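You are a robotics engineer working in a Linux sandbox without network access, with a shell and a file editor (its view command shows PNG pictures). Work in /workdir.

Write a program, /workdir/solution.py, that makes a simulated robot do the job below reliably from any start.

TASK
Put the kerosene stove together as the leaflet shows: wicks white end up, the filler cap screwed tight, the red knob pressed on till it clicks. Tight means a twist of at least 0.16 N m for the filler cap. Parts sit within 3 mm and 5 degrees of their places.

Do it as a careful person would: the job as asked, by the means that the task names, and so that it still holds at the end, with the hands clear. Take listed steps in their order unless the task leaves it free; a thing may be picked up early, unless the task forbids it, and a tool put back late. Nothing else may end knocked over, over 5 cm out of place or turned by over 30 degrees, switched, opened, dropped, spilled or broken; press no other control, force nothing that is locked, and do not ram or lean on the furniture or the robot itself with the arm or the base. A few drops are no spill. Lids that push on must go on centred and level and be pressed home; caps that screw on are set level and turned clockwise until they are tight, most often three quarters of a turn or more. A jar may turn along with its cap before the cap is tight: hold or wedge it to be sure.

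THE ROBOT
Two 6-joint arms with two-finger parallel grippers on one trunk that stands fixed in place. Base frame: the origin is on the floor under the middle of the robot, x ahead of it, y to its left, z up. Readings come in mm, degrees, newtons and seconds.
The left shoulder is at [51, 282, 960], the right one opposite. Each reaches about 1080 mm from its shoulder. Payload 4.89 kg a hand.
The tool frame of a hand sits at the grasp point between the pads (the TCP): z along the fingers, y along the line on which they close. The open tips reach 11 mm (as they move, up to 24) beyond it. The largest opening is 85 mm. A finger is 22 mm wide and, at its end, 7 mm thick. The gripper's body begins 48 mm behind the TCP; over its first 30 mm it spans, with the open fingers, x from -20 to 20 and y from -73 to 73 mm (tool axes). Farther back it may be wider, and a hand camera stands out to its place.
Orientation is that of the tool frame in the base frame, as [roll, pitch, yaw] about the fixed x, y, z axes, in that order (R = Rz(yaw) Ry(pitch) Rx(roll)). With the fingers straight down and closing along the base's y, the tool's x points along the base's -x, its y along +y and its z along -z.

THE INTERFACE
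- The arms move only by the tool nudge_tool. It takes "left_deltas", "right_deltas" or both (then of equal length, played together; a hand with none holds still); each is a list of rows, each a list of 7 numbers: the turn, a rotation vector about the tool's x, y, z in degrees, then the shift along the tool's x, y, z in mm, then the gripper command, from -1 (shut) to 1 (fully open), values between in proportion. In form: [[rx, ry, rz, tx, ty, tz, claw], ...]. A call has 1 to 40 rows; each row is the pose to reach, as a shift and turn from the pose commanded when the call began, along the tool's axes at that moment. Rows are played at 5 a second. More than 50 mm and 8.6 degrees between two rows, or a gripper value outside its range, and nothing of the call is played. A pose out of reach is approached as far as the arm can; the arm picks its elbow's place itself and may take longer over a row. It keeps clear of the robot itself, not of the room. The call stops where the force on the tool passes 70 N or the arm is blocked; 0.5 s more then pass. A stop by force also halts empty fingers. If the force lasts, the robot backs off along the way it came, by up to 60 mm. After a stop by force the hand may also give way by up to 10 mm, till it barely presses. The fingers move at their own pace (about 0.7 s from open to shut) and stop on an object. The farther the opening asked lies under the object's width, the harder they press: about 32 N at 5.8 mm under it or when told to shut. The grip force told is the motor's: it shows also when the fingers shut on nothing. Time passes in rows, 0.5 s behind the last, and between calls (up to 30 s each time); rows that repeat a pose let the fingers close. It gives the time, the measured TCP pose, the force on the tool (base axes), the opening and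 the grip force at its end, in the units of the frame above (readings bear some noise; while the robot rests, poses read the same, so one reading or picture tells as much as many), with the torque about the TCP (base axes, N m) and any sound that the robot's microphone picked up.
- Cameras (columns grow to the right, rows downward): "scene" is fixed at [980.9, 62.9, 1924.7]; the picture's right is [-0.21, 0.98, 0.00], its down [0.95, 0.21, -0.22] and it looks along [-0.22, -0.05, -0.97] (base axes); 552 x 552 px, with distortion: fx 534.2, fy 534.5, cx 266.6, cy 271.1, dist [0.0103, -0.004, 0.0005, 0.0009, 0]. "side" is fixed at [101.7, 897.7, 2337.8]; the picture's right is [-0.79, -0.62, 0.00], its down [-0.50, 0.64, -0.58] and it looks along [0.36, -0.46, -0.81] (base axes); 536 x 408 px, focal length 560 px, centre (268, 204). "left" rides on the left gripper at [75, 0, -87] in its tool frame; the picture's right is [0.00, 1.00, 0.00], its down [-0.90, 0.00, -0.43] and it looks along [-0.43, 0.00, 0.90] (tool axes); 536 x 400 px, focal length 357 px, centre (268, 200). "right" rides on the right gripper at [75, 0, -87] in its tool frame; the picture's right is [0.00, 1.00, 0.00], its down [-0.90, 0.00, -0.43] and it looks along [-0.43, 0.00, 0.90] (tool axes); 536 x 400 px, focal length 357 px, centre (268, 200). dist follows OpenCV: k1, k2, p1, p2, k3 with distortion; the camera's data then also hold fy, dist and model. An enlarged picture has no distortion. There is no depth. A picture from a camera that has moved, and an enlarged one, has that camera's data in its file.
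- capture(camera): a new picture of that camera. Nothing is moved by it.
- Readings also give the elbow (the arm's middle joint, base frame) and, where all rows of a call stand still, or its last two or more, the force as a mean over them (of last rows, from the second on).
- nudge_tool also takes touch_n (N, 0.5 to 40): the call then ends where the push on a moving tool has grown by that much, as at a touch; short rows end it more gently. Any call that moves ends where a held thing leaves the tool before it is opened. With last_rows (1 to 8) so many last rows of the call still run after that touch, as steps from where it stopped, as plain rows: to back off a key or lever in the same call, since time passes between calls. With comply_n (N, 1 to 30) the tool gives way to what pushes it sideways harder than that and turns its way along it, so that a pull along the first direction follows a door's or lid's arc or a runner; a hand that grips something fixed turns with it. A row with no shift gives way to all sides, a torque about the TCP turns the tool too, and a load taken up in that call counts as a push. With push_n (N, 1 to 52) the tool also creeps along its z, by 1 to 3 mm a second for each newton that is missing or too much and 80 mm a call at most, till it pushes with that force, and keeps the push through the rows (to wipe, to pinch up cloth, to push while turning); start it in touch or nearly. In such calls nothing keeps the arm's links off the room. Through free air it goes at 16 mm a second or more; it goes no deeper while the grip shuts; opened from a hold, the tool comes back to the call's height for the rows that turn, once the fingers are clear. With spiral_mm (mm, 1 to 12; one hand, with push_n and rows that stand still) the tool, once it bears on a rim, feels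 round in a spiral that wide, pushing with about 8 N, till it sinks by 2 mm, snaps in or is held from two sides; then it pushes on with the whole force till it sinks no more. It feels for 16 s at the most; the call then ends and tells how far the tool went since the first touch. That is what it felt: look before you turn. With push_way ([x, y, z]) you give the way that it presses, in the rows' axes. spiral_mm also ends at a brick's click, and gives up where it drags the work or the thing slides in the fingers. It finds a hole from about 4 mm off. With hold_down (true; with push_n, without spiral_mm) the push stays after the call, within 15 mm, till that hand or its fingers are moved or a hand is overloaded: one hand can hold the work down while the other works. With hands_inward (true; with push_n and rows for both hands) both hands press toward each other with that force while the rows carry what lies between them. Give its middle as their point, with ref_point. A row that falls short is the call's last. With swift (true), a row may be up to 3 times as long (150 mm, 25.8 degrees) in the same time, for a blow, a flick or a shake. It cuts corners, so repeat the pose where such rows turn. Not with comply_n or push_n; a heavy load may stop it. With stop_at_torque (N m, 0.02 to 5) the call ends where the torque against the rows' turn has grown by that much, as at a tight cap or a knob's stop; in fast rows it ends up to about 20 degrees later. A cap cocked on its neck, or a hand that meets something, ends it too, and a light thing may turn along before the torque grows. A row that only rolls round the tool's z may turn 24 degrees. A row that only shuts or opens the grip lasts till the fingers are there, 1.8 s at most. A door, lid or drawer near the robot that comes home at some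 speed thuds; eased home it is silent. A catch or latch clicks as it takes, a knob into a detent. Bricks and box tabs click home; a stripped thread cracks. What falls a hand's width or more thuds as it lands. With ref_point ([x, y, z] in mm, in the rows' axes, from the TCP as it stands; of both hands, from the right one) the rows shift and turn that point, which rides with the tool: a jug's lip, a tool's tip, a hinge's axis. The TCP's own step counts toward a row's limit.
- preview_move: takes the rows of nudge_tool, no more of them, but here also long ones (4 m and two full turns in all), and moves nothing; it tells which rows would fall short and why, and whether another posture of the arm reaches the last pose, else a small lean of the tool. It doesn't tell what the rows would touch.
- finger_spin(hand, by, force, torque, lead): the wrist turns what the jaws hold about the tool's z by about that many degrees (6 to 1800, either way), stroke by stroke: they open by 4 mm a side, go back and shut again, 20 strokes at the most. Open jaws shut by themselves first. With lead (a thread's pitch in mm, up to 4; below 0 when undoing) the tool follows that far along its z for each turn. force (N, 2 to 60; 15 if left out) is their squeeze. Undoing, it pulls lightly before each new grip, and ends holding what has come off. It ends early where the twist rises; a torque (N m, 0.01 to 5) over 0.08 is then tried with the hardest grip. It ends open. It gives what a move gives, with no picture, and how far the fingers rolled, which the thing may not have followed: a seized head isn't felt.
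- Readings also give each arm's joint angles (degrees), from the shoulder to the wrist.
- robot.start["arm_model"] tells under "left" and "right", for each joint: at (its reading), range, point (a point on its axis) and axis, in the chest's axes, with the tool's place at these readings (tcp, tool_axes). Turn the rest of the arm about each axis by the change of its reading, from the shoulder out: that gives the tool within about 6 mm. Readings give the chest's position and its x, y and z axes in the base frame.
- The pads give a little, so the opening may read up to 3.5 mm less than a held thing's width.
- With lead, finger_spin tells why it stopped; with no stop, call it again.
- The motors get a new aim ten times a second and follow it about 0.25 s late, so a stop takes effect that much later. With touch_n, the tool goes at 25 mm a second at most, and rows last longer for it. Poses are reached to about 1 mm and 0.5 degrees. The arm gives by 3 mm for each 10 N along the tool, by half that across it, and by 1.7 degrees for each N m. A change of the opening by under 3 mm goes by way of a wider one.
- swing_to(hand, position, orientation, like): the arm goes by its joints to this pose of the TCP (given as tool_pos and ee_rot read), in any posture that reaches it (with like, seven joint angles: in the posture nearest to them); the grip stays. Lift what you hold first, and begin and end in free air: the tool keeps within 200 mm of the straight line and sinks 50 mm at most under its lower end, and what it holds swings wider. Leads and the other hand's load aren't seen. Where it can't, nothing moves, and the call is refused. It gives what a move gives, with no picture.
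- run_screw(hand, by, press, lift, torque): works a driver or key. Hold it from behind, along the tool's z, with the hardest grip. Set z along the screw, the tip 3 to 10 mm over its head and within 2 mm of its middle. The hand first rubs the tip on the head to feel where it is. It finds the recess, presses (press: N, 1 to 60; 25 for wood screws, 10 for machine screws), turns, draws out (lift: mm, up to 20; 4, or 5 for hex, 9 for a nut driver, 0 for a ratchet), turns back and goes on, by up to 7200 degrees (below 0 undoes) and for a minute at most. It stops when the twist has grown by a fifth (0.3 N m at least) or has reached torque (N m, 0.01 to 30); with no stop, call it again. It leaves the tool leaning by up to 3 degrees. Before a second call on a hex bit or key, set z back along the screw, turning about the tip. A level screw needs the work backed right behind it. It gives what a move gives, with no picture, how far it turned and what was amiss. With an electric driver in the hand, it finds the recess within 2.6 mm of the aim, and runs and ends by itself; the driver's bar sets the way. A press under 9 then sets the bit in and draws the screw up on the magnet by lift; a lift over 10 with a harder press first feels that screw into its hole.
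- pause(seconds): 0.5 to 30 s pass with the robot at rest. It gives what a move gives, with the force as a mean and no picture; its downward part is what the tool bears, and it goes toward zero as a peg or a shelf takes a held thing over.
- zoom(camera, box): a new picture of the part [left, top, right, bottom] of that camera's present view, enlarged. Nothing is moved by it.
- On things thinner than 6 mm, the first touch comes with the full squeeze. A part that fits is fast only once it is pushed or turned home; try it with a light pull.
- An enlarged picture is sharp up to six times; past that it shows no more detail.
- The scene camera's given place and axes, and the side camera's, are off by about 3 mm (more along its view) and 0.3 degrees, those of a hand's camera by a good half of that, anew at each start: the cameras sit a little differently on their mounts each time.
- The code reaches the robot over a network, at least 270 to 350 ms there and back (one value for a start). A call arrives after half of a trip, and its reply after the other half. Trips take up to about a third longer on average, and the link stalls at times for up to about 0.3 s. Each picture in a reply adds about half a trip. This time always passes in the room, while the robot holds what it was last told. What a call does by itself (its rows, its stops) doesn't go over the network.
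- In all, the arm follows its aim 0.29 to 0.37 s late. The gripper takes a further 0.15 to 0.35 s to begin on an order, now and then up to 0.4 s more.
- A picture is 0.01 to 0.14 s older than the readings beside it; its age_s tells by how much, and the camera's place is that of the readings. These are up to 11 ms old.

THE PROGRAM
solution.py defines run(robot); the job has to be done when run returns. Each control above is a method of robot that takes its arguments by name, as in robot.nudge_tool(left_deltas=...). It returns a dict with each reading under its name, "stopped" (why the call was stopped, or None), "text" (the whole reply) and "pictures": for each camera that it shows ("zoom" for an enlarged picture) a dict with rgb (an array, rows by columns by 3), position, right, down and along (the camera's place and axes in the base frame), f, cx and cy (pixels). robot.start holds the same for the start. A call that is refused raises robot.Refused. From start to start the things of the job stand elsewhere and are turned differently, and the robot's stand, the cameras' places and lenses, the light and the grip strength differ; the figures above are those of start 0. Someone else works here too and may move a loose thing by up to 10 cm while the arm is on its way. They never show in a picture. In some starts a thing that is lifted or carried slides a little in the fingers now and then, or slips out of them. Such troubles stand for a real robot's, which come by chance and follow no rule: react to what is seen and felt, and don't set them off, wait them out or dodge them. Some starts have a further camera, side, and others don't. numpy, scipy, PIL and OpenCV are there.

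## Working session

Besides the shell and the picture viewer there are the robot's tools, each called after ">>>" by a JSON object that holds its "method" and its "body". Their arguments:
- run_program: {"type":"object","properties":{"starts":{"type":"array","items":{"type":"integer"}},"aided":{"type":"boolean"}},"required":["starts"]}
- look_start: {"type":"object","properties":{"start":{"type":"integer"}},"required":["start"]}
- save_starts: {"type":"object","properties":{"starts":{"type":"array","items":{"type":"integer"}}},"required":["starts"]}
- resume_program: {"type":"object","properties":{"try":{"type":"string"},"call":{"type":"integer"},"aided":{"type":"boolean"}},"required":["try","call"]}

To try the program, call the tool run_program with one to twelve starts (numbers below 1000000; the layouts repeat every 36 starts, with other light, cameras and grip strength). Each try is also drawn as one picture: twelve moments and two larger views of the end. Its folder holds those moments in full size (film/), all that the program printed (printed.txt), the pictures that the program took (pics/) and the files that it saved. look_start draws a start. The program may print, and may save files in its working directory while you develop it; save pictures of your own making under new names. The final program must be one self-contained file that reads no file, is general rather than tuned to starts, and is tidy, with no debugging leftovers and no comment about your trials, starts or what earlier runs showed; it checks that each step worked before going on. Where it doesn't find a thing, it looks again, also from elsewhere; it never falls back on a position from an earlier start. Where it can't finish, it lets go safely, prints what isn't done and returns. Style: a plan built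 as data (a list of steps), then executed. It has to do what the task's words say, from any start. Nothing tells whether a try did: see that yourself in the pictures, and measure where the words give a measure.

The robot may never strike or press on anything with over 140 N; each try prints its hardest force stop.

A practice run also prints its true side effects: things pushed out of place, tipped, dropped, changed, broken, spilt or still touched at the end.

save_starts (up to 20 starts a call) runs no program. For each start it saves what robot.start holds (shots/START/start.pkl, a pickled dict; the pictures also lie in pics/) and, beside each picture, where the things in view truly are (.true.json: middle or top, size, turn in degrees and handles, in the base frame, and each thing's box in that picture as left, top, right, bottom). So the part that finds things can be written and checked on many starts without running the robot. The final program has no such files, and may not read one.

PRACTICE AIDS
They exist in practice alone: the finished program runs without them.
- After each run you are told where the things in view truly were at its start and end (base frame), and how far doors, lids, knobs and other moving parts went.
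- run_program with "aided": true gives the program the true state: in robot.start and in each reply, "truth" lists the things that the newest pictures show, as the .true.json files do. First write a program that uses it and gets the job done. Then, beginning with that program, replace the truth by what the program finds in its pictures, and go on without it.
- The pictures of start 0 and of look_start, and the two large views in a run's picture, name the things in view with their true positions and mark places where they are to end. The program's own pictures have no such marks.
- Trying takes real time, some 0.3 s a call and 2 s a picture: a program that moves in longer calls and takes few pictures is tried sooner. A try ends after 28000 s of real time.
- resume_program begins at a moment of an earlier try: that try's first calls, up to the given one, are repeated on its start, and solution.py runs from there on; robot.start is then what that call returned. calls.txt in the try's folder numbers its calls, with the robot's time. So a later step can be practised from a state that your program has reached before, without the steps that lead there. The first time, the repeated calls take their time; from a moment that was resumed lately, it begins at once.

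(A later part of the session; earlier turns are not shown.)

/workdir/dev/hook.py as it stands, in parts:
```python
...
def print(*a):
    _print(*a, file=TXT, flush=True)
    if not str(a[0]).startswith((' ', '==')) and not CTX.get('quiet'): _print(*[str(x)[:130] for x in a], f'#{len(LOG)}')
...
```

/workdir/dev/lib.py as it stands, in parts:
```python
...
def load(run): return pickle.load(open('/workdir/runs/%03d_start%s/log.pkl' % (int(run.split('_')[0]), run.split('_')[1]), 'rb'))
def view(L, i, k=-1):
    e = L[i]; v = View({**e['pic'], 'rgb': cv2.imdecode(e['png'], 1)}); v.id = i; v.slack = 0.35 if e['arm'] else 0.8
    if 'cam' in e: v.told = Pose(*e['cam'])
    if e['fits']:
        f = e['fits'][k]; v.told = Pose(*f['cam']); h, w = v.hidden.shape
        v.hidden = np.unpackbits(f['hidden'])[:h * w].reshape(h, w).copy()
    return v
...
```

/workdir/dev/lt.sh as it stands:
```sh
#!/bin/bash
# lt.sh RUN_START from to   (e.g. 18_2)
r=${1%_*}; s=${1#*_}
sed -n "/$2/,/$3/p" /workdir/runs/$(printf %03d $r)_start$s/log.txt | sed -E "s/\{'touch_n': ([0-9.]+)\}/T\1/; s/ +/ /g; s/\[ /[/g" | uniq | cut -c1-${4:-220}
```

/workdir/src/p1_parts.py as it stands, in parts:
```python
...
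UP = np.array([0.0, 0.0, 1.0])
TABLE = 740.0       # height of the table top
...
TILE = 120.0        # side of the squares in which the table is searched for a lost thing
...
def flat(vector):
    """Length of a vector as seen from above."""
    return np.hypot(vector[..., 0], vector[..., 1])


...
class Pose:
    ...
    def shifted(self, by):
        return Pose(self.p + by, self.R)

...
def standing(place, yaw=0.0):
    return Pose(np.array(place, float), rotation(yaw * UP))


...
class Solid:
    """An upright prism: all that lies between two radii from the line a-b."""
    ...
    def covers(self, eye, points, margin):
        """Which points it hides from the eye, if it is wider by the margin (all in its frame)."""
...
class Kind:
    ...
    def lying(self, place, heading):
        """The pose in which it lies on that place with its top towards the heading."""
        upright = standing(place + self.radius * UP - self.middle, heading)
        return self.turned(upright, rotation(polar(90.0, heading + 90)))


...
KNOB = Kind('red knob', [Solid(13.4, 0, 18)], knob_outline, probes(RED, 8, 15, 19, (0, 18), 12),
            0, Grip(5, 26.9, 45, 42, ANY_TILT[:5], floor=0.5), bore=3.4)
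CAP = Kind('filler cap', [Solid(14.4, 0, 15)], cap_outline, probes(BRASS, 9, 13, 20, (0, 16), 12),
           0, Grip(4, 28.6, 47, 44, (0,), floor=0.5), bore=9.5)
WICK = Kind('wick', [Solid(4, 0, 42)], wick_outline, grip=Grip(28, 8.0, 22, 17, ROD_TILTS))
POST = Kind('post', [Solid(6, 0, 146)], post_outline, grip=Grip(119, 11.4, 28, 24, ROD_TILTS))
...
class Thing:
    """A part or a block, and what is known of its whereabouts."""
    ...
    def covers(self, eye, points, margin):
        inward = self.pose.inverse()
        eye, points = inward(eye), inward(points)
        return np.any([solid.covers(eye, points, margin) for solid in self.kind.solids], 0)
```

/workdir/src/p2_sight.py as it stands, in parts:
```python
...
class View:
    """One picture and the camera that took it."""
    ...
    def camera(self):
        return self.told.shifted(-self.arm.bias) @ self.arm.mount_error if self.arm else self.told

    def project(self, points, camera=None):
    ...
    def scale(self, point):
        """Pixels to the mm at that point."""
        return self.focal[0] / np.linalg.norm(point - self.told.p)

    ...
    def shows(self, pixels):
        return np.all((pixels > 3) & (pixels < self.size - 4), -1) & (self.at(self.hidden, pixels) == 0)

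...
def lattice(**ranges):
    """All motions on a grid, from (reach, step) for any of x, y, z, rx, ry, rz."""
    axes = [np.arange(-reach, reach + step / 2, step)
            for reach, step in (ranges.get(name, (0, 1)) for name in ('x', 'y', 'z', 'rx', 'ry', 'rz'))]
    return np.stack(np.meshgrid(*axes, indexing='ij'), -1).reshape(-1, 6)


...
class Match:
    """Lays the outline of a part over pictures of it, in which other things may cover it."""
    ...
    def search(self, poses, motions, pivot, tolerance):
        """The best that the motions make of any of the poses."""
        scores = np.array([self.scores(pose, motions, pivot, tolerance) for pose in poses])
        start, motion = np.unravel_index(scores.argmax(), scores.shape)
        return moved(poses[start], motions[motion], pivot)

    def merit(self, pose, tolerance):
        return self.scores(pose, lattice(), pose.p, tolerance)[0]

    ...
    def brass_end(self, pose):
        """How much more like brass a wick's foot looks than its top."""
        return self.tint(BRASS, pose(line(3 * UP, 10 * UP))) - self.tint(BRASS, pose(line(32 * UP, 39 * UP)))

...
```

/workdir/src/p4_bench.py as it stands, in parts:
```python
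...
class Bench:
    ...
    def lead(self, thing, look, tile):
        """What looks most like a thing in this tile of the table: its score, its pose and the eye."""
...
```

View /workdir/runs/038_start217/film.png

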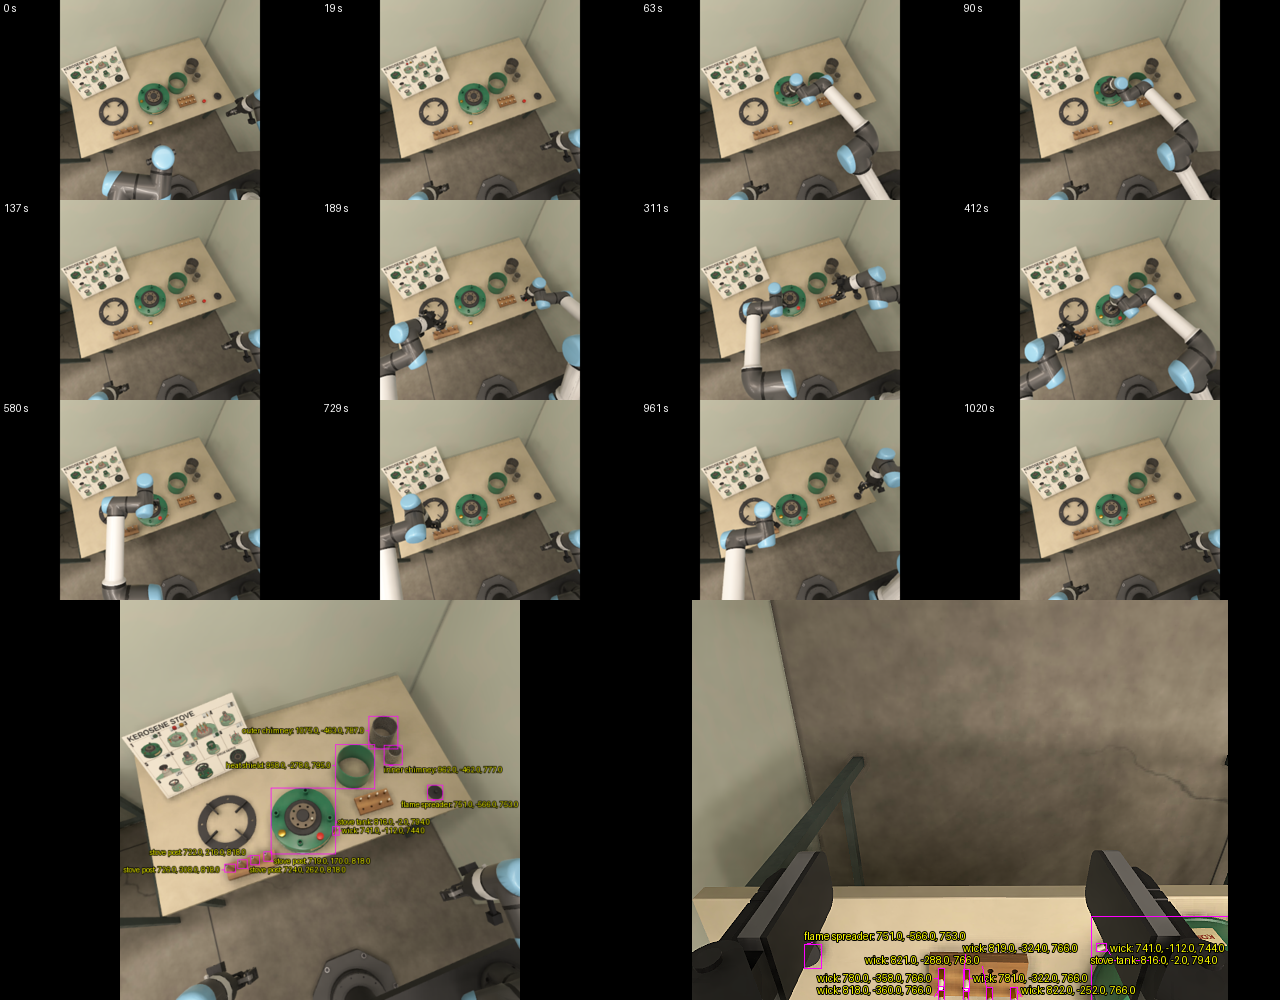

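```bash
cd /workdir; dev/lt.sh 38_217 "== put wick 2" "END" 150 | grep -v "^ [0-9]*[lr] t" | grep -v "see [^w]" | head -120
```

```text
== put wick 2 in (516s real, call 145)
 see wick block [61] 0.96/54 [801.6 -305.0 740.0 lean 0.0 yaw 88.1]
 see wick block [62] 1.00/40 [801.6 -304.9 740.0 lean 0.0 yaw 88.1]
 see wick [62] 0.81/42 [783.2 -286.3 745.0 lean 0.6 yaw 88.1]
 GRASP wick right head -2 tilt 1 gap 7.8 hold [0.9 0. 52. ]
put wick 2 in: the wick slipped out of the fingers
 see wick block [67] 1.00/44 [799.8 -304.4 740.0 lean 0.0 yaw 87.9]
 see wick [72, 73, 74] 0.21/126 [782.4 -285.2 745.0 lean 7.3 yaw 88.1]
 LEAD 75 [833. -120.] 0.38 [824.0 -142.0 744.0 lean 90.0 yaw 15.4]
 LEAD 76 [713. -120.] 0.51 [731.0 -98.0 740.0 lean 0.0 yaw 0.0]
 LEAD 77 [833. 0.] 0.48 [863.9 -9.8 819.0 lean 90.0 yaw 160.9]
 LEAD 78 [833. -240.] 0.42 [764.0 -232.0 744.0 lean 90.0 yaw 15.4]
 LEAD 79 [713. 0.] 0.39 [777.0 2.0 815.0 lean 0.0 yaw 0.0]
 LEAD 80 [953. -120.] 0.36 [871.5 -139.8 744.0 lean 90.0 yaw -24.4]
 LEAD 81 [713. -240.] 0.44 [764.0 -269.0 819.0 lean 90.0 yaw -35.1]
 LEAD 82 [953. 0.] 0.39 [894.0 -46.8 744.0 lean 90.0 yaw 50.1]
 LEAD 83 [953. -240.] 0.44 [946.0 -220.0 819.0 lean 90.0 yaw 15.4]
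 see wick [84, 85, 86] 0.40/15 [731.8 -78.4 749.8 lean 14.0 yaw -27.3]
 see wick [84, 85, 86] 0.00/0 [732.1 -77.4 746.0 lean 14.0 yaw -27.3]
 see wick [84, 85, 86] 0.40/15 [731.8 -78.4 749.8 lean 14.0 yaw -27.3]
 see wick [84, 85, 86] 0.35/20 [728.1 -88.8 790.4 lean 165.7 yaw 152.8]
 see wick [84, 85, 86] 0.00/6 [728.5 -87.3 784.1 lean 165.7 yaw 152.8]
 see wick [84, 85, 86] 0.35/20 [728.1 -88.8 790.4 lean 165.7 yaw 152.8]
 see wick [84, 85, 86] 0.40/15 [731.8 -78.4 749.8 lean 14.0 yaw -27.3]
 see wick [84, 85, 86] 0.00/0 [726.2 -76.8 747.6 lean 28.0 yaw -39.8]
 see wick [84, 85, 86] 0.20/8 [720.4 -70.7 729.5 lean 27.6 yaw -39.8]
 see wick [84, 85, 86] 0.00/0 [739.1 -91.7 784.7 lean 152.0 yaw 140.2]
 see wick [84, 85, 86] 0.00/0 [745.3 -98.8 802.4 lean 152.0 yaw 140.2]
 see wick [84, 85, 86] 0.00/0 [739.1 -91.7 784.7 lean 152.0 yaw 140.2]
 see wick [84, 85, 86] 0.20/8 [720.4 -70.7 729.5 lean 27.6 yaw -39.8]
 see wick [84, 85, 86] 0.00/0 [730.6 -53.8 736.3 lean 50.8 yaw -31.1]
 see wick [84, 85, 86] 0.00/0 [721.3 -41.4 723.7 lean 50.8 yaw -31.1]
 see wick [84, 85, 86] 0.00/0 [730.6 -53.8 736.3 lean 50.8 yaw -31.1]
 see wick [84, 85, 86] 0.00/0 [750.1 -79.8 762.9 lean 129.2 yaw 148.9]
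 see wick [84, 85, 86] 0.00/0 [759.5 -92.2 775.6 lean 129.2 yaw 148.9]
 see wick [84, 85, 86] 0.00/0 [750.1 -79.8 762.9 lean 129.2 yaw 148.9]
 see wick [84, 85, 86] 0.00/0 [730.6 -53.8 736.3 lean 50.8 yaw -31.1]
 see wick [84, 85, 86] 0.00/0 [721.3 -41.4 723.7 lean 50.8 yaw -31.1]
 see wick [84, 85, 86] 0.00/0 [730.6 -53.8 736.3 lean 50.8 yaw -31.1]
 see wick [84, 85, 86] 0.00/0 [750.1 -79.8 762.9 lean 129.2 yaw 148.9]
 see wick [84, 85, 86] 0.00/0 [759.5 -92.2 775.6 lean 129.2 yaw 148.9]
 see wick [84, 85, 86] 0.00/0 [750.1 -79.8 762.9 lean 129.2 yaw 148.9]
 see wick [84, 85, 86] 0.40/15 [731.8 -78.4 749.8 lean 14.0 yaw -27.3]
 see wick [84, 85, 86] 0.20/8 [720.4 -70.7 729.5 lean 27.6 yaw -39.8]
 see wick [84, 85, 86] 0.00/0 [730.6 -53.8 736.3 lean 50.8 yaw -31.1]
 see wick [87, 88, 89] 0.56/64 [853.1 6.9 813.9 lean 35.9 yaw 102.2]
 see wick [87, 88, 89] 0.55/64 [853.4 7.0 813.9 lean 36.0 yaw 101.7]
 see wick [87, 88, 89] 0.56/64 [853.1 6.9 813.9 lean 35.9 yaw 102.2]
 see wick [87, 88, 89] 0.49/47 [843.0 29.1 847.4 lean 145.3 yaw -78.1]
 see wick [87, 88, 89] 0.87/30 [844.0 25.2 842.2 lean 144.9 yaw -78.3]
 see wick [90, 91, 92] 0.22/154 [977.4 -244.3 820.5 lean 151.8 yaw -171.7]
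 see wick [90, 91, 92] 0.23/150 [978.5 -244.1 818.7 lean 151.8 yaw -171.5]
 see wick [90, 91, 92] 0.22/154 [977.4 -244.3 820.5 lean 151.8 yaw -171.7]
 see wick [90, 91, 92] 0.20/166 [995.2 -233.6 781.6 lean 28.1 yaw 7.8]
 see wick [90, 91, 92] 0.19/166 [995.6 -232.8 780.1 lean 27.9 yaw 7.9]
 see wick [90, 91, 92] 0.20/166 [995.2 -233.6 781.6 lean 28.1 yaw 7.8]
 see wick [90, 91, 92] 0.22/154 [977.4 -244.3 820.5 lean 151.8 yaw -171.7]
 see wick [90, 91, 92] 0.21/156 [985.9 -264.8 802.2 lean 145.6 yaw -130.5]
 see wick [90, 91, 92] 0.23/156 [987.5 -264.5 800.4 lean 146.2 yaw -130.8]
 see wick [90, 91, 92] 0.21/156 [985.9 -264.8 802.2 lean 145.6 yaw -130.5]
 see wick [90, 91, 92] 0.21/174 [1009.2 -262.6 767.5 lean 33.6 yaw 49.1]
 see wick [90, 91, 92] 0.26/174 [1014.5 -261.6 758.8 lean 32.4 yaw 48.7]
 see wick [90, 91, 92] 0.05/174 [1006.2 -294.9 782.1 lean 24.6 yaw 76.1]
 see wick [90, 91, 92] 0.11/174 [1005.6 -294.7 783.9 lean 25.0 yaw 75.9]
 see wick [90, 91, 92] 0.12/156 [995.5 -282.2 818.1 lean 154.9 yaw -104.3]
 see wick [90, 91, 92] 0.10/156 [995.7 -282.3 817.3 lean 154.5 yaw -104.4]
 see wick [90, 91, 92] 0.12/156 [995.5 -282.2 818.1 lean 154.9 yaw -104.3]
 see wick [90, 91, 92] 0.21/156 [987.8 -280.3 817.0 lean 145.0 yaw -109.7]
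 see wick [90, 91, 92] 0.21/156 [990.2 -280.9 813.2 lean 144.4 yaw -110.3]
 see wick [90, 91, 92] 0.21/156 [987.8 -280.3 817.0 lean 145.0 yaw -109.7]
 see wick [90, 91, 92] 0.17/174 [1008.3 -297.3 781.0 lean 38.5 yaw 69.5]
 see wick [90, 91, 92] 0.18/174 [1010.4 -298.1 776.9 lean 37.2 yaw 69.9]
 see wick [90, 91, 92] 0.17/174 [1008.3 -297.3 781.0 lean 38.5 yaw 69.5]
 see wick [90, 91, 92] 0.22/154 [977.4 -244.3 820.5 lean 151.8 yaw -171.7]
 see wick [90, 91, 92] 0.26/174 [1014.5 -261.6 758.8 lean 32.4 yaw 48.7]
 see wick [90, 91, 92] 0.12/156 [995.5 -282.2 818.1 lean 154.9 yaw -104.3]
 see wick [90, 91, 92] 0.21/156 [987.8 -280.3 817.0 lean 145.0 yaw -109.7]
 see wick [90, 91, 92] 0.26/174 [1014.5 -261.6 758.8 lean 32.4 yaw 48.7]
 LEAD 93 [833. -120.] 0.48 [787.0 -96.0 740.0 lean 0.0 yaw 0.0]
 LEAD 94 [713. -120.] 0.51 [721.5 -96.2 819.0 lean 90.0 yaw -30.9]
 LEAD 95 [833. 0.] 0.47 [850.3 -41.1 819.0 lean 90.0 yaw 96.6]
 LEAD 96 [833. -240.] 0.75 [783.0 -250.0 740.0 lean 0.0 yaw 0.0]
 LEAD 97 [713. 0.] 0.55 [741.0 44.0 740.0 lean 0.0 yaw 0.0]
 LEAD 98 [953. -120.] 0.35 [879.3 -113.4 744.0 lean 90.0 yaw -36.0]
 LEAD 99 [713. -240.] 0.54 [766.0 -273.0 744.0 lean 90.0 yaw -35.1]
 LEAD 100 [953. 0.] 0.41 [880.3 -73.1 744.0 lean 90.0 yaw 96.6]
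 LEAD 101 [953. -240.] 0.41 [922.0 -220.0 819.0 lean 90.0 yaw 15.4]
 see wick [102, 103, 104] 0.25/144 [783.3 -251.1 752.6 lean 5.9 yaw -17.2]
 see wick [102, 103, 104] 0.36/126 [784.5 -251.5 745.5 lean 6.6 yaw -17.2]
 see wick [102, 103, 104] 0.37/156 [778.1 -253.0 798.7 lean 172.7 yaw 162.7]
 see wick [102, 103, 104] 0.37/156 [778.2 -253.1 798.6 lean 172.6 yaw 162.7]
 see wick [102, 103, 104] 0.37/156 [778.1 -253.0 798.7 lean 172.7 yaw 162.7]
 see wick [102, 103, 104] 0.36/126 [784.5 -251.5 745.5 lean 6.6 yaw -17.2]
 see wick [102, 103, 104] 0.76/38 [799.7 -246.7 724.2 lean 25.7 yaw -12.1]
 see wick [102, 103, 104] 0.74/38 [800.7 -247.0 724.8 lean 27.3 yaw -12.2]
 see wick [102, 103, 104] 0.76/38 [799.7 -246.7 724.2 lean 25.7 yaw -12.1]
 see wick [102, 103, 104] 0.76/34 [782.7 -251.5 761.4 lean 162.5 yaw 168.4]
 see wick [102, 103, 104] 0.74/34 [782.7 -251.6 761.4 lean 161.8 yaw 168.2]
 see wick [102, 103, 104] 0.76/34 [782.7 -251.5 761.4 lean 162.5 yaw 168.4]
 see wick [102, 103, 104] 0.36/126 [784.5 -251.5 745.5 lean 6.6 yaw -17.2]
 see wick [102, 103, 104] 0.76/34 [782.7 -251.5 761.4 lean 162.5 yaw 168.4]
 see wick [105, 106, 107] 0.26/144 [723.8 42.0 840.0 lean 16.3 yaw 6.1]
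 see wick [105, 106, 107] 0.28/123 [726.8 41.6 833.1 lean 17.9 yaw 5.9]
 see wick [105, 106, 107] 0.26/144 [723.8 42.0 840.0 lean 16.3 yaw 6.1]
 see wick [105, 106, 107] 0.26/145 [712.1 47.4 884.9 lean 164.2 yaw -174.2]
 see wick [105, 106, 107] 0.27/129 [713.4 46.4 881.2 lean 165.0 yaw -174.2]
 see wick [105, 106, 107] 0.26/145 [712.1 47.4 884.9 lean 164.2 yaw -174.2]
 see wick [105, 106, 107] 0.26/144 [723.8 42.0 840.0 lean 16.3 yaw 6.1]
 see wick [105, 106, 107] 0.14/168 [739.6 29.7 832.1 lean 19.5 yaw 21.9]
 see wick [105, 106, 107] 0.18/174 [734.0 33.8 850.9 lean 18.4 yaw 21.8]
 see wick [105, 106, 107] 0.15/153 [727.8 37.8 872.7 lean 160.4 yaw -158.1]
 see wick [105, 106, 107] 0.17/139 [731.1 35.7 862.1 lean 161.5 yaw -158.3]
 see wick [105, 106, 107] 0.15/153 [727.8 37.8 872.7 lean 160.4 yaw -158.1]
 see wick [105, 106, 107] 0.18/174 [734.0 33.8 850.9 lean 18.4 yaw 21.8]
 see wick [105, 106, 107] 0.12/129 [736.8 47.4 831.6 lean 41.2 yaw 8.1]
 see wick [105, 106, 107] 0.19/114 [742.6 49.7 821.0 lean 37.0 yaw 8.2]
 see wick [105, 106, 107] 0.16/155 [701.9 36.5 873.2 lean 133.0 yaw -176.2]
 see wick [105, 106, 107] 0.24/156 [698.6 35.6 877.8 lean 135.0 yaw -175.4]
 see wick [105, 106, 107] 0.38/86 [712.7 40.5 860.0 lean 144.9 yaw 175.6]
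 see wick [105, 106, 107] 0.29/70 [719.7 42.4 850.9 lean 148.2 yaw 176.1]
```

```bash
cd /workdir; cat dev/lv.py; python dev/lv.py 38_217 "[75,76,84,85,86,93,94,97,99]" 3 0.8 raw
```

```text
# view log pictures: lv.py RUN ids(py expr) [cols] [scale] [raw]
import sys, pickle, glob, cv2, numpy as np
run = sys.argv[1]
d = '/workdir/runs/%03d_start%s' % (int(run.split('_')[0]), run.split('_')[1])
L = pickle.load(open(d + '/log.pkl', 'rb'))
ids = eval(sys.argv[2]); ids = [ids] if isinstance(ids, int) else list(ids)
cols = int(sys.argv[3]) if len(sys.argv) > 3 else 2
sc = float(sys.argv[4]) if len(sys.argv) > 4 else 1.5
raw = len(sys.argv) > 5
ims = []
for i in ids:
    e = L[i]; im = cv2.imdecode(e['png'], 1)[..., ::-1].copy()
    h, w = im.shape[:2]; s = sc * 536 / w
    im = cv2.resize(im, None, fx=s, fy=s, interpolation=cv2.INTER_CUBIC)
    txt = f"{i % len(L)} {e['arm']} "
    last = {}
    for f in e['fits']: last[f['kind']] = f
    for n, f in enumerate(last.values()):
        txt += f"{f['kind'][:6]} {f['s']:.2f} "
        if raw: continue
        col = [(0, 255, 255), (255, 0, 255), (0, 255, 0)][n % 3]
        for p in f['pix']:
            cv2.circle(im, tuple(int(v) for v in np.round(((p + .5) * s - .5) * 16)), 16, col, -1, cv2.LINE_AA, 4)
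    if last and not raw:
        hid = np.unpackbits(f['hidden'])[:h * w].reshape(h, w)
        cs, _ = cv2.findContours(cv2.resize(hid, im.shape[1::-1], interpolation=cv2.INTER_NEAREST), cv2.RETR_LIST, cv2.CHAIN_APPROX_SIMPLE)
        cv2.drawContours(im, cs, -1, (255, 128, 0), 1)
    cv2.putText(im, txt, (4, 14), 0, 0.5, (0, 0, 0), 3); cv2.putText(im, txt, (4, 14), 0, 0.5, (255, 255, 255), 1)
    ims.append(im)
H = max(i.shape[0] for i in ims); W = max(i.shape[1] for i in ims)
rows = -(-len(ims) // cols); out = np.zeros((rows * H, min(cols, len(ims)) * W, 3), np.uint8)
for k, im in enumerate(ims):
    y, x = k // cols * H, k % cols * W; out[y:y + im.shape[0], x:x + im.shape[1]] = im
cv2.imwrite('/tmp/v.png', out); print(out.shape)
(1287, 1287, 3)
```

View /tmp/v.png

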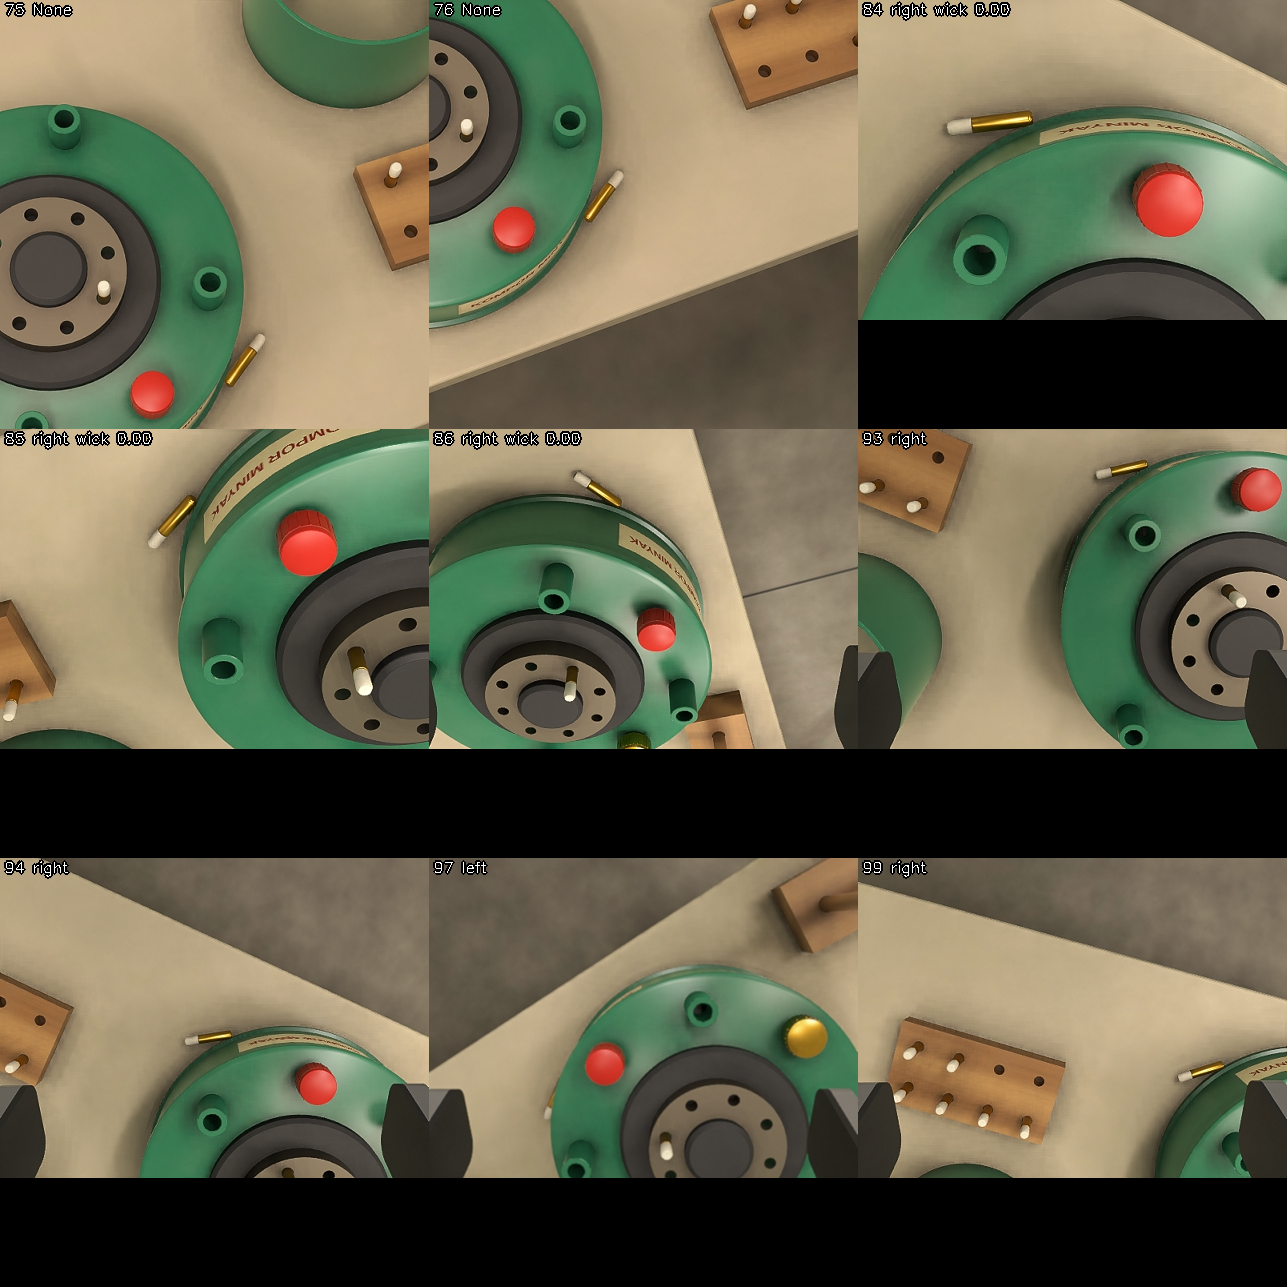

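```bash
cd /workdir/dev; cat > /tmp/a.py <<'E'
import sys; sys.path.insert(0,'/workdir/dev')
from lib import *
L=load('38_217')
for i in (75,76,93,94,99):
    v=view(L,i); m=Match(WICK,[v]); place=np.array([741.,-112,740])
    res=[]
    for h in np.arange(0,360,3.):
        p=m.search([WICK.lying(place,h)],lattice(x=(8,1),y=(8,1)),place,1.2); res.append((m.merit(p,1.2),h,p(WICK.middle)))
    res.sort(key=lambda r:-r[0]); print(i, v.scale(place), [(round(r[0],2),r[1],r[2][:2]) for r in res[:2]])
    res=[]
    for h in np.arange(0,180,10.9):
        p=m.search([WICK.lying(np.array([713.,-120,740]),h)],lattice(x=(64,2),y=(64,2)),place,1.2); res.append((m.merit(p,1.2),round(h),p(WICK.middle)))
    res.sort(key=lambda r:-r[0]); print('   ',[(round(r[0],2),r[1],r[2][:2]) for r in res[:3]])
E
python /tmp/a.py; cd ..; dev/lt.sh 38_217 "== put wick 2" "END" 150 | grep LEAD | wc -l; ls dev
```

```text
75 1.885629607182824 [(np.float64(0.76), np.float64(303.0), array([ 744., -109.])), (np.float64(0.73), np.float64(306.0), array([ 744., -109.]))]
    [(np.float64(0.48), 120, array([ 745., -108.])), (np.float64(0.46), 131, array([ 737., -100.])), (np.float64(0.38), 109, array([739., -98.]))]
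76 1.8304904891217144 [(np.float64(0.77), np.float64(306.0), array([ 744., -109.])), (np.float64(0.76), np.float64(303.0), array([ 744., -109.]))]
    [(np.float64(0.51), 120, array([ 745., -108.])), (np.float64(0.47), 131, array([ 737., -100.])), (np.float64(0.37), 142, array([ 749., -104.]))]
93 1.4853477518772993 [(np.float64(0.73), np.float64(303.0), array([ 742., -113.])), (np.float64(0.73), np.float64(306.0), array([ 741., -113.]))]
    [(np.float64(0.51), 120, array([ 735., -104.])), (np.float64(0.49), 131, array([ 739., -114.])), (np.float64(0.37), 142, array([ 729., -108.]))]
94 1.3943273557084637 [(np.float64(0.8), np.float64(306.0), array([ 742., -113.])), (np.float64(0.77), np.float64(309.0), array([ 742., -113.]))]
    [(np.float64(0.51), 131, array([ 735., -104.])), (np.float64(0.51), 142, array([725., -70.])), (np.float64(0.46), 120, array([ 743., -112.]))]
99 1.3216102953697317 [(np.float64(0.78), np.float64(303.0), array([ 742., -112.])), (np.float64(0.78), np.float64(309.0), array([ 741., -113.]))]
    [(np.float64(0.69), 131, array([725., -56.])), (np.float64(0.58), 120, array([ 741., -114.])), (np.float64(0.55), 142, array([ 745., -110.]))]
80
a.py
c1.py
c2.py
crop.py
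cut.py
drops.py
dry.py
dz.py
e1.py
e2.py
e3.py
e4.py
e5.py
e6.py
e7.py
e8.py
ed.py
f1.py
f2.py
f3.py
flip.py
haul.py
he.pkl
held.py
hook.py
inject.py
lay.pkl
lib.py
lm.py
lt.sh
lv.py
m1.py
m2.py
m3.py
m4.py
m5.py
meas.py
msg.sh
s1.py
s2.py
s3.py
stat.py
stats.py
t1.py
t_bore.py
t_bore2.py
t_bore3.py
t_cal.py
t_haul.py
t_reach.py
t_sh.py
t_turn.py
t_u.py
t_wall.py
tr.py
w.py
x0.py
x1.py
x2.py
```

```bash
cd /workdir; for f in runs/0{2[1-9],3[0-9]}_start*/log.txt; do n=$(grep -c LEAD $f); if [ $n -gt 0 ]; then echo "$f $n $(ls $(dirname $f)/log.pkl 2>/dev/null | wc -l) $(grep '^found' $f | grep None | cut -c1-60 | tr '\n' '|')"; fi; done; ls runs | grep ^020; cat dev/drops.py | head -70
```

```text
runs/021_start17/log.txt 9 1 found heat shield on None [982.4 -139.9 741.6 lean 0.1 yaw 3|
runs/021_start9/log.txt 34 1 found pan support on None [872.6 450.8 738.7 lean 0.3 yaw 72|
runs/022_start16/log.txt 63 0 found wick on None [778  35 821] lean 163 to 171 err [ 7.8 8|found wick on None [792  66 822] lean 155 to 13 err [-18.5  |found wick on None [864  64 822] lean 157 to 11 err [ 30.2  |found wick on None [811  79 823] lean 154 to -52 err [  0.7 |found wick on None [829  80 822] lean 27 to 29 err [ 18.3  5|found wick on None [916  32 819] lean 89 to 143 err [-0.1  0|found post on None [710 303 767] lean 90 to 91 err [ 27.  -9|
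runs/022_start5/log.txt 217 0 found wick on None [694 -61 744] lean 92 to 56 err [-0.9 -0.|found wick on None [738 -79 744] lean 87 to 147 err [-1.2  0|found wick on None [ 728 -194  745] lean 92 to 3 err [-1.2  |found wick on None [719 -56 743] lean 87 to 95 err [-0.8  0.|found wick on None [734 -89 744] lean 87 to 157 err [-1.1  0|found wick on None [733  12 825] lean 70 to 84 err [-1.1 -0.|found wick on None [725 135 826] lean 116 to 117 err [-0.4  |found post on None [672 384 743] lean 90 to 92 err [-25.3   |found post on None [721 385 768] lean 90 to 92 err [ 25.4 -8|
runs/022_start7/log.txt 176 0 found red knob on None [732  51 824] lean 1 to -61 |found wick on None [796  77 822] lean 156 to -4 err [ 49.3 1|found wick on None [789 -16 818] lean 86 to -87 err [ 0.8  0|found wick on None [843  -7 814] lean 76 to -18 err [ 0.4  0|found wick on None [ 746 -134  777] lean 0 to 29 err [ 0.8 -|found wick on None [852  93 854] lean 40 to -162 err [-0.  -|found wick on None [805   0 835] lean 0 to -177 err [ 0.1  0|found wick on None [812   6 819] lean 93 to -12 err [1.  0. |found inner chimney on None [825 -95 768] lean 89 to -106 er|found post on None [700 309 767] lean 89 to 83 |found post on None [ 775 -126  754] lean 89 to 107 |found pan support on None [867 309 789] lean 20 to 82 |
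runs/024_start11/log.txt 9 0 found heat shield on None [792  80 875] lean 4 to -174 |
runs/024_start2/log.txt 36 0 found wick on None [ 794 -195  756] lean 91 to 88 |found wick on None [ 758 -197  761] lean 90 to -164 |
runs/024_start4/log.txt 18 0 found wick on None [ 710 -208  760] lean 91 to 62 |found wick on None [ 710 -215  760] lean 90 to 73 |
runs/025_start2/log.txt 9 0 found outer chimney on None [1122 -444  792] lean 90 to -165|
runs/025_start51/log.txt 9 0 found heat shield on None [ 961 -178  792] lean 0 to -89 |
runs/025_start8/log.txt 18 0 found outer chimney on None [1121 -294  792] lean 90 to -172|found outer chimney on None [1121 -294  792] lean 90 to -172|
runs/029_start36/log.txt 18 1 found wick on None [ 619 -244  742] lean 85 to 91 |found wick on None [ 687 -197  760] lean 85 to 166 |
runs/029_start40/log.txt 18 1 found wick on None [ 714 -290  761] lean 92 to -61 |
runs/038_start217/log.txt 80 1 
020_start11
020_start14
020_start15
020_start2

def _run(robot):
    job = Job(robot); rng = np.random.default_rng(int(abs(robot.start['left_tool_pos'][0]) * 10))
    for step in PLAN[:3]: job.attempt(step)
    seats = [s.arguments[0] for s in PLAN if s.arguments]
    order = [s for s in seats if s.kind is WICK] + [s for s in seats if s.kind is POST] + [s for s in seats if s.kind in (KNOB, CAP, SPREADER, INNER, OUTER)]
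    for n, seat in enumerate(order):
        CTX['step'] = seat.kind.name
        try:
            arm = job.pick(seat); t = arm.load; src = t.pose.p.copy()
            goal = job.seat_pose(seat).p; way = (goal - src) * [1, 1, 0]; D = flat(way); u = way / D
            low = n % 2 == 0
            d = rng.uniform(0, max(flat(job.tank.pose.p - src) - 124 - seat.kind.radius - 30, 5)) if low else rng.uniform(0, D)
            h = (52 if seat.kind is WICK else 40) if low else 135
            if low and seat.kind not in (WICK, POST): h = 60
            top = arm.aim.shifted((TABLE + h - (arm.pose @ arm.hold).p[2]) * UP)
            if low:
                pts = np.vstack([*hand_points(20), arm.hold(t.kind.points())]); cl = Clutter(job.placed())
                top = top.shifted(max(0, max(cl.headroom(top.shifted(u * s)(pts), 6) - 9 for s in np.linspace(0, d + 20, 8))) * UP)
            arm.go(top, step=30, rest=0)
            k = max(int(d / 20), 1); rows = [[0, 0, 0, *map(float, top.R.T @ u * min(d / k * (i + 1), d + 20)), -1.0 if i < k - 2 else (seat.kind.grip.width + 5) / 42.5 - 1] for i in range(k + 1)]
            rows += [rows[-1]] * 6
            rep = arm.read(robot.nudge_tool(**{arm.name + '_deltas': rows})); arm.aim = arm.pose; arm.load = None; arm.gap = arm.opening
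            at = (arm.pose @ arm.hold).p; t.pose = None; job.things.remove(t)
            arm.move(gap=85, rest=2); robot.pause(seconds=2)
            spot = np.array([*(src + u * d)[:2], TABLE])
            job.travel(arm, arm.viewpoint(spot, 400, 0, 0)); v1 = job.look(arm)
            job.clear_hands()
            sv = View(robot.start['pictures']['scene']); c = np.clip(sv.project(spot), 90, 460).astype(int)
            rep = robot.zoom(camera='scene', box=[int(c[0] - 90), int(c[1] - 90), int(c[0] + 90), int(c[1] + 90)]); v2 = View(rep['pictures']['zoom'])
            LOG[v2.id].update(truth=rep.get('truth'), spot=spot, kind=seat.kind.name, err=job.scene_error, h=at[2] - TABLE, src=src)
            print('  DROP', seat.kind.name, v2.id, 'low' if low else 'high', spot, f'h {at[2]-TABLE:.0f} d {d:.0f}/{D:.0f}')
        except (Trouble, robot.Refused) as e:
            print('trouble', e)
            try: job.give_up()
            except Exception as e: print(e)
    job.clear_hands(); View(robot.capture(camera='scene')['pictures']['scene'])
```

```bash
cd /workdir/dev; cat > t_lead.py <<'E'
import sys, time; sys.path.insert(0,'/workdir/dev')
from lib import *
cases=[]
rng=np.random.default_rng(1)
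K={'wick':WICK,'post':POST,'red knob':KNOB,'filler cap':CAP}
for run in ('20_2','20_11','20_14','20_15'):
    try: L=load(run)
    except Exception as e: print(run,e); continue
    for i,e in enumerate(L):
        if 'spot' in e and e['kind'] in ('wick','post') and e.get('truth'):
            k=K[e['kind']]; T=[t for t in e['truth'] if e['kind'] in t['name'] and 'block' not in t['name'] and 'knob' not in t['name']]
            if not T: continue
            loose=[t for t in T if t['tilt']>30 or abs(t['centre'][2]-745-k.height/2)>2]
            if not loose: continue
            t=min(loose,key=lambda t:flat(t['centre']-e['spot']))
            v=view(L,i); v.told=v.told.shifted(-np.array(e['err']))
            if not v.shows(v.project(np.array(t['centre']))[None])[0] or t['centre'][2]<735: continue
            others=[(o['centre'],o['tilt']) for o in T if o is not t]
            cases.append((f'{run}:{i}',e['kind'],e['png'],e['pic'],(v.told.p,v.told.R),np.array(t['centre']),t['tilt'],others))
L=load('38_217')
for i in (75,76,93,94,99):
    e=L[i]; v=view(L,i)
    cases.append((f'217:{i}','wick',e['png'],e['pic'],(v.told.p,v.told.R),np.array([742,-111,744.]),90,[(p+21*UP,0) for n,p,R in e['things'] if n=='wick']))
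pickle.dump(cases,open('/tmp/lead_cases.pkl','wb'))
for c in cases: print(c[0],c[1],c[5],round(c[6]),len(c[7]))
E
python t_lead.py
```

```text
20_2:18 wick [ 754. -154.  744.] 90 7
20_2:23 wick [ 790. -108.  836.] 0 7
20_2:27 wick [ 745. -251.  778.] 0 7
20_2:31 wick [847. -67. 846.] 0 7
20_2:36 wick [ 776. -199.  772.] 30 7
20_2:41 wick [847. -67. 846.] 0 7
20_2:46 wick [ 791. -222.  761.] 90 7
20_2:51 wick [ 791. -222.  761.] 90 7
20_2:59 post [845.  41. 898.] 4 2
20_2:63 post [828. 283. 746.] 90 2
20_2:67 post [828. 283. 746.] 90 2
20_11:18 wick [ 763. -134.  761.] 0 7
20_11:22 wick [ 804. -115.  761.] 0 7
20_11:26 wick [ 752. -240.  778.] 0 7
20_11:31 wick [ 804. -115.  761.] 0 7
20_11:36 wick [ 818. -142.  744.] 90 7
20_11:41 wick [829. -95. 761.] 0 7
20_11:46 wick [ 792. -216.  778.] 0 7
20_11:51 wick [ 780. -248.  761.] 90 7
20_11:59 post [816. 193. 788.] 52 2
20_11:63 post [815. 301. 746.] 90 2
20_11:67 post [815. 301. 746.] 90 2
20_14:21 wick [ 716. -124.  778.] 0 7
20_14:25 wick [ 725. -177.  761.] 90 7
20_14:29 wick [ 725. -179.  761.] 90 7
20_14:34 wick [ 905. -104.  819.] 90 4
20_14:38 wick [ 803. -181.  744.] 90 7
20_14:43 wick [837. -81. 744.] 90 7
20_14:48 wick [ 796. -155.  761.] 0 7
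20_14:52 wick [ 749. -270.  744.] 90 7
20_14:60 post [908. 171. 746.] 90 2
20_14:64 post [878. 106. 746.] 90 2
20_15:17 wick [ 692. -107.  744.] 90 7
20_15:23 wick [ 658. -194.  778.] 0 7
20_15:27 wick [778. -66. 836.] 0 7
20_15:32 wick [ 692. -107.  744.] 90 7
20_15:36 wick [820.  19. 869.] 0 4
20_15:40 wick [ 658. -194.  778.] 0 7
20_15:44 wick [721. -35. 819.] 90 7
20_15:52 post [734. 178. 787.] 53 2
20_15:56 post [869. 253. 746.] 90 2
20_15:60 post [759. 251. 746.] 90 2
217:75 wick [ 742. -111.  744.] 90 7
217:76 wick [ 742. -111.  744.] 90 7
217:93 wick [ 742. -111.  744.] 90 7
217:94 wick [ 742. -111.  744.] 90 7
217:99 wick [ 742. -111.  744.] 90 7
```

```bash
cd /workdir/dev; cat > t_lead2.py <<'E'
import sys, time; sys.path.insert(0,'/workdir/dev')
from lib import *
cases=pickle.load(open('/tmp/lead_cases.pkl','rb'))
K={'wick':WICK,'post':POST}
def old(kind, view, tile, alike):
    match, eye, step = Match(kind, [view]), view.camera.p, np.clip(np.degrees(4 / kind.size), 3, 15)
    best = (0.0, None, eye)
    for place in (tile, tile + 75 * UP):
        motions = lattice(x=(TILE / 2 + 4, 2), y=(TILE / 2 + 4, 2))
        for other in alike:
            motions = motions[~other.covers(eye, eye + 1.5 * (place + motions[:, :3] - eye), 3)]
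        poses = [standing(place, yaw) for yaw in np.arange(0, kind.symmetry or 1, step)]
        if not kind.symmetry:
            poses += [kind.lying(place, heading) for heading in np.arange(0, 180, step)]
        pose = match.search(poses, motions, place, 1.2)
        best = max(best, (match.merit(pose, 1.2), pose, eye), key=lambda lead: lead[0])
    return best
def new(kind, view, tile, alike):
    match, eye, step = Match(kind, [view]), view.camera.p, np.clip(np.degrees(3 / kind.size), 3, 15)
    fits = []
    for place in (tile, tile + 75 * UP):
        motions = lattice(x=(TILE / 2 + 4, 2), y=(TILE / 2 + 4, 2))
        for other in alike:
            motions = motions[~other.covers(eye, eye + 1.5 * (place + motions[:, :3] - eye), 3)]
        poses = [standing(place, yaw) for yaw in np.arange(0, kind.symmetry or 1, step)]
        if not kind.symmetry:
            poses += [kind.lying(place, heading) for heading in np.arange(0, 360 if kind is WICK else 180, step)]
        fits += [match.search([pose], motions, place, 1.2) for pose in poses]
    near = lattice(x=(2, 1), y=(2, 1), rz=(step / 2, step / 4))
    fits = [match.search([pose], near, pose(kind.middle), 1.2) for pose in sorted(fits, key=lambda pose: -match.merit(pose, 1.2))[:12]]
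    scores = [match.merit(pose, 1.2) + (np.clip(match.brass_end(pose) - 0.3, -0.3, 0) if kind is WICK else 0) for pose in fits]
    return max(scores), fits[np.argmax(scores)], eye
rng=np.random.default_rng(0)
part=int(sys.argv[1])
for n,(name,kn,png,pic,cam,c,tilt,others) in enumerate(cases):
    tile=np.array([*(c[:2]+rng.uniform(-40,40,2)),TABLE])
    if n%2!=part or kn!='wick': continue
    kind=K[kn]; v=View({**pic,'rgb':cv2.imdecode(png,1)}); v.told=Pose(*cam)
    alike=[Thing(kind,standing(np.array(p)-kind.middle)) for p,t in others if t<20]
    out=f'{name:10s} z{c[2]:.0f} t{tilt:3.0f}'
    for f in (old,new):
        t0=time.time(); s,p,_=f(kind,v,tile,alike); dt=time.time()-t0
        d=np.linalg.norm(v.project(p(kind.middle))-v.project(c))/v.scale(c)
        mask=Thing(Kind('m',[Solid(16,0,10)],None),standing(c-5*UP))
        s2,p2,_=f(kind,v,tile,alike+[mask])
        out+=f' | {s:.2f} d{d:4.0f} l{p.lean:3.0f} br{Match(kind,[v]).brass_end(p):5.2f} false {s2:.2f} l{p2.lean:3.0f} {dt:.1f}s'
    print(out,flush=True)
E
(OMP_NUM_THREADS=1 python t_lead2.py 0 > /tmp/l0.txt &  OMP_NUM_THREADS=1 python t_lead2.py 1 > /tmp/l1.txt; wait); sort /tmp/l0.txt /tmp/l1.txt
```

```text
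20_11:18   z761 t  0 | 0.67 d   3 l  0 br 0.15 false 0.53 l  0 0.8s | 0.56 d   2 l  0 br 0.22 false 0.33 l 90 2.4s
20_11:22   z761 t  0 | 0.56 d   2 l  0 br 0.25 false 0.43 l 90 0.8s | 0.55 d   2 l  0 br 0.25 false 0.30 l 90 2.6s
20_11:26   z778 t  0 | 0.67 d   2 l  0 br 0.54 false 0.50 l  0 0.8s | 0.67 d   2 l  0 br 0.54 false 0.31 l 90 2.1s
20_11:31   z761 t  0 | 0.74 d  69 l 90 br 0.60 false 0.74 l 90 0.9s | 0.84 d  70 l 90 br 0.55 false 0.84 l 90 2.1s
20_11:36   z744 t 90 | 0.77 d   3 l 90 br 1.08 false 0.76 l 90 0.9s | 0.83 d   2 l 90 br 1.07 false 0.81 l 90 2.1s
20_11:41   z761 t  0 | 0.68 d  51 l 90 br 1.12 false 0.68 l 90 0.8s | 0.80 d  50 l 90 br 0.99 false 0.80 l 90 2.1s
20_11:46   z778 t  0 | 0.58 d   1 l  0 br 0.51 false 0.51 l  0 0.8s | 0.63 d   2 l  0 br 0.58 false 0.36 l 90 2.5s
20_11:51   z761 t 90 | 0.71 d   4 l 90 br-1.02 false 0.54 l  0 0.8s | 0.76 d   3 l 90 br 1.07 false 0.54 l 90 2.2s
20_14:21   z778 t  0 | 0.76 d   1 l  0 br 0.00 false 0.38 l 90 0.8s | 0.47 d   1 l  0 br 0.00 false 0.33 l 90 2.2s
20_14:25   z761 t 90 | 0.72 d  18 l  0 br-0.07 false 0.72 l  0 0.8s | 0.83 d   1 l 90 br 0.62 false 0.42 l  0 2.2s
20_14:29   z761 t 90 | 0.76 d  54 l  0 br-0.01 false 0.76 l  0 0.9s | 0.89 d  55 l 90 br 0.32 false 0.89 l 90 2.2s
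20_14:34   z819 t 90 | 0.68 d   3 l 90 br 0.48 false 0.59 l  0 0.9s | 0.91 d   2 l 90 br 0.34 false 0.39 l 90 2.4s
20_14:38   z744 t 90 | 0.83 d   2 l 90 br 0.52 false 0.40 l  0 0.8s | 0.87 d   2 l 90 br 0.48 false 0.25 l 90 2.2s
20_14:43   z744 t 90 | 0.79 d   1 l 90 br 1.18 false 0.59 l  0 0.9s | 0.83 d   1 l 90 br 1.17 false 0.59 l  0 2.3s
20_14:48   z761 t  0 | 0.80 d  28 l 90 br 0.96 false 0.80 l 90 0.8s | 0.82 d  27 l 90 br 0.45 false 0.82 l 90 2.4s
20_14:52   z744 t 90 | 0.54 d   3 l 90 br-1.01 false 0.54 l 90 0.9s | 0.81 d   3 l 90 br 0.96 false 0.34 l 90 2.4s
20_15:17   z744 t 90 | 0.62 d   2 l 90 br 0.25 false 0.50 l 90 0.8s | 0.68 d   1 l 90 br 0.76 false 0.46 l 90 2.1s
20_15:23   z778 t  0 | 0.54 d 101 l 90 br 0.43 false 0.54 l 90 0.8s | 0.73 d 102 l 90 br 0.61 false 0.73 l 90 2.1s
20_15:27   z836 t  0 | 0.65 d   3 l  0 br 0.42 false 0.45 l 90 0.8s | 0.68 d   1 l  0 br 0.55 false 0.24 l 90 2.2s
20_15:32   z744 t 90 | 0.64 d   3 l 90 br 0.07 false 0.52 l  0 0.9s | 0.79 d  44 l 90 br 0.48 false 0.79 l 90 2.2s
20_15:36   z869 t  0 | 0.60 d  64 l  0 br-0.06 false 0.60 l  0 0.8s | 0.37 d  65 l  0 br 0.07 false 0.37 l  0 2.3s
20_15:40   z778 t  0 | 0.56 d  70 l 90 br 0.33 false 0.56 l 90 0.8s | 0.82 d  58 l 90 br 0.52 false 0.82 l 90 2.1s
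20_15:44   z819 t 90 | 0.82 d   2 l 90 br 1.06 false 0.58 l  0 0.9s | 0.84 d   2 l 90 br 0.98 false 0.32 l  0 2.3s
20_2:18    z744 t 90 | 0.68 d  64 l 90 br-0.02 false 0.68 l 90 1.5s | 0.73 d   4 l 90 br 1.23 false 0.40 l 90 2.2s
20_2:23    z836 t  0 | 0.63 d  59 l 90 br-1.19 false 0.63 l 90 1.5s | 0.74 d  59 l 90 br 1.29 false 0.74 l 90 2.2s
20_2:27    z778 t  0 | 0.64 d  32 l 90 br-0.00 false 0.64 l 90 0.8s | 0.75 d 103 l 90 br 1.29 false 0.75 l 90 2.1s
20_2:31    z846 t  0 | 0.65 d   4 l  0 br 0.45 false 0.59 l 90 0.9s | 0.65 d   4 l  0 br 0.34 false 0.49 l 90 2.2s
20_2:36    z772 t 30 | 0.66 d  54 l 90 br-1.26 false 0.66 l 90 1.0s | 0.76 d  52 l 90 br 1.28 false 0.76 l 90 2.1s
20_2:41    z846 t  0 | 0.66 d  61 l 90 br 0.78 false 0.66 l 90 1.1s | 0.72 d  61 l 90 br 0.56 false 0.72 l 90 2.3s
20_2:46    z761 t 90 | 0.79 d   3 l 90 br 1.34 false 0.53 l 90 1.0s | 0.81 d   5 l 90 br 1.36 false 0.56 l 90 2.2s
20_2:51    z761 t 90 | 0.80 d   5 l 90 br 1.11 false 0.52 l 90 0.9s | 0.82 d   5 l 90 br 1.19 false 0.57 l 90 2.1s
217:75     z744 t 90 | 0.52 d  14 l  0 br-0.53 false 0.48 l  0 0.9s | 0.76 d   3 l 90 br 0.79 false 0.40 l 90 2.5s
217:76     z744 t 90 | 0.51 d   4 l 90 br-0.98 false 0.50 l 90 1.0s | 0.79 d   4 l 90 br 0.50 false 0.39 l 90 2.4s
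217:93     z744 t 90 | 0.48 d  20 l  0 br-0.01 false 0.59 l  0 0.7s | 0.73 d   2 l 90 br 0.70 false 0.30 l  0 1.8s
217:94     z744 t 90 | 0.48 d  15 l 90 br 1.18 false 0.57 l 90 0.9s | 0.79 d   2 l 90 br 0.37 false 0.46 l 90 2.2s
217:99     z744 t 90 | 0.66 d  58 l 90 br 0.11 false 0.68 l 90 0.7s | 0.79 d   2 l 90 br 1.25 false 0.54 l 90 2.0s
```

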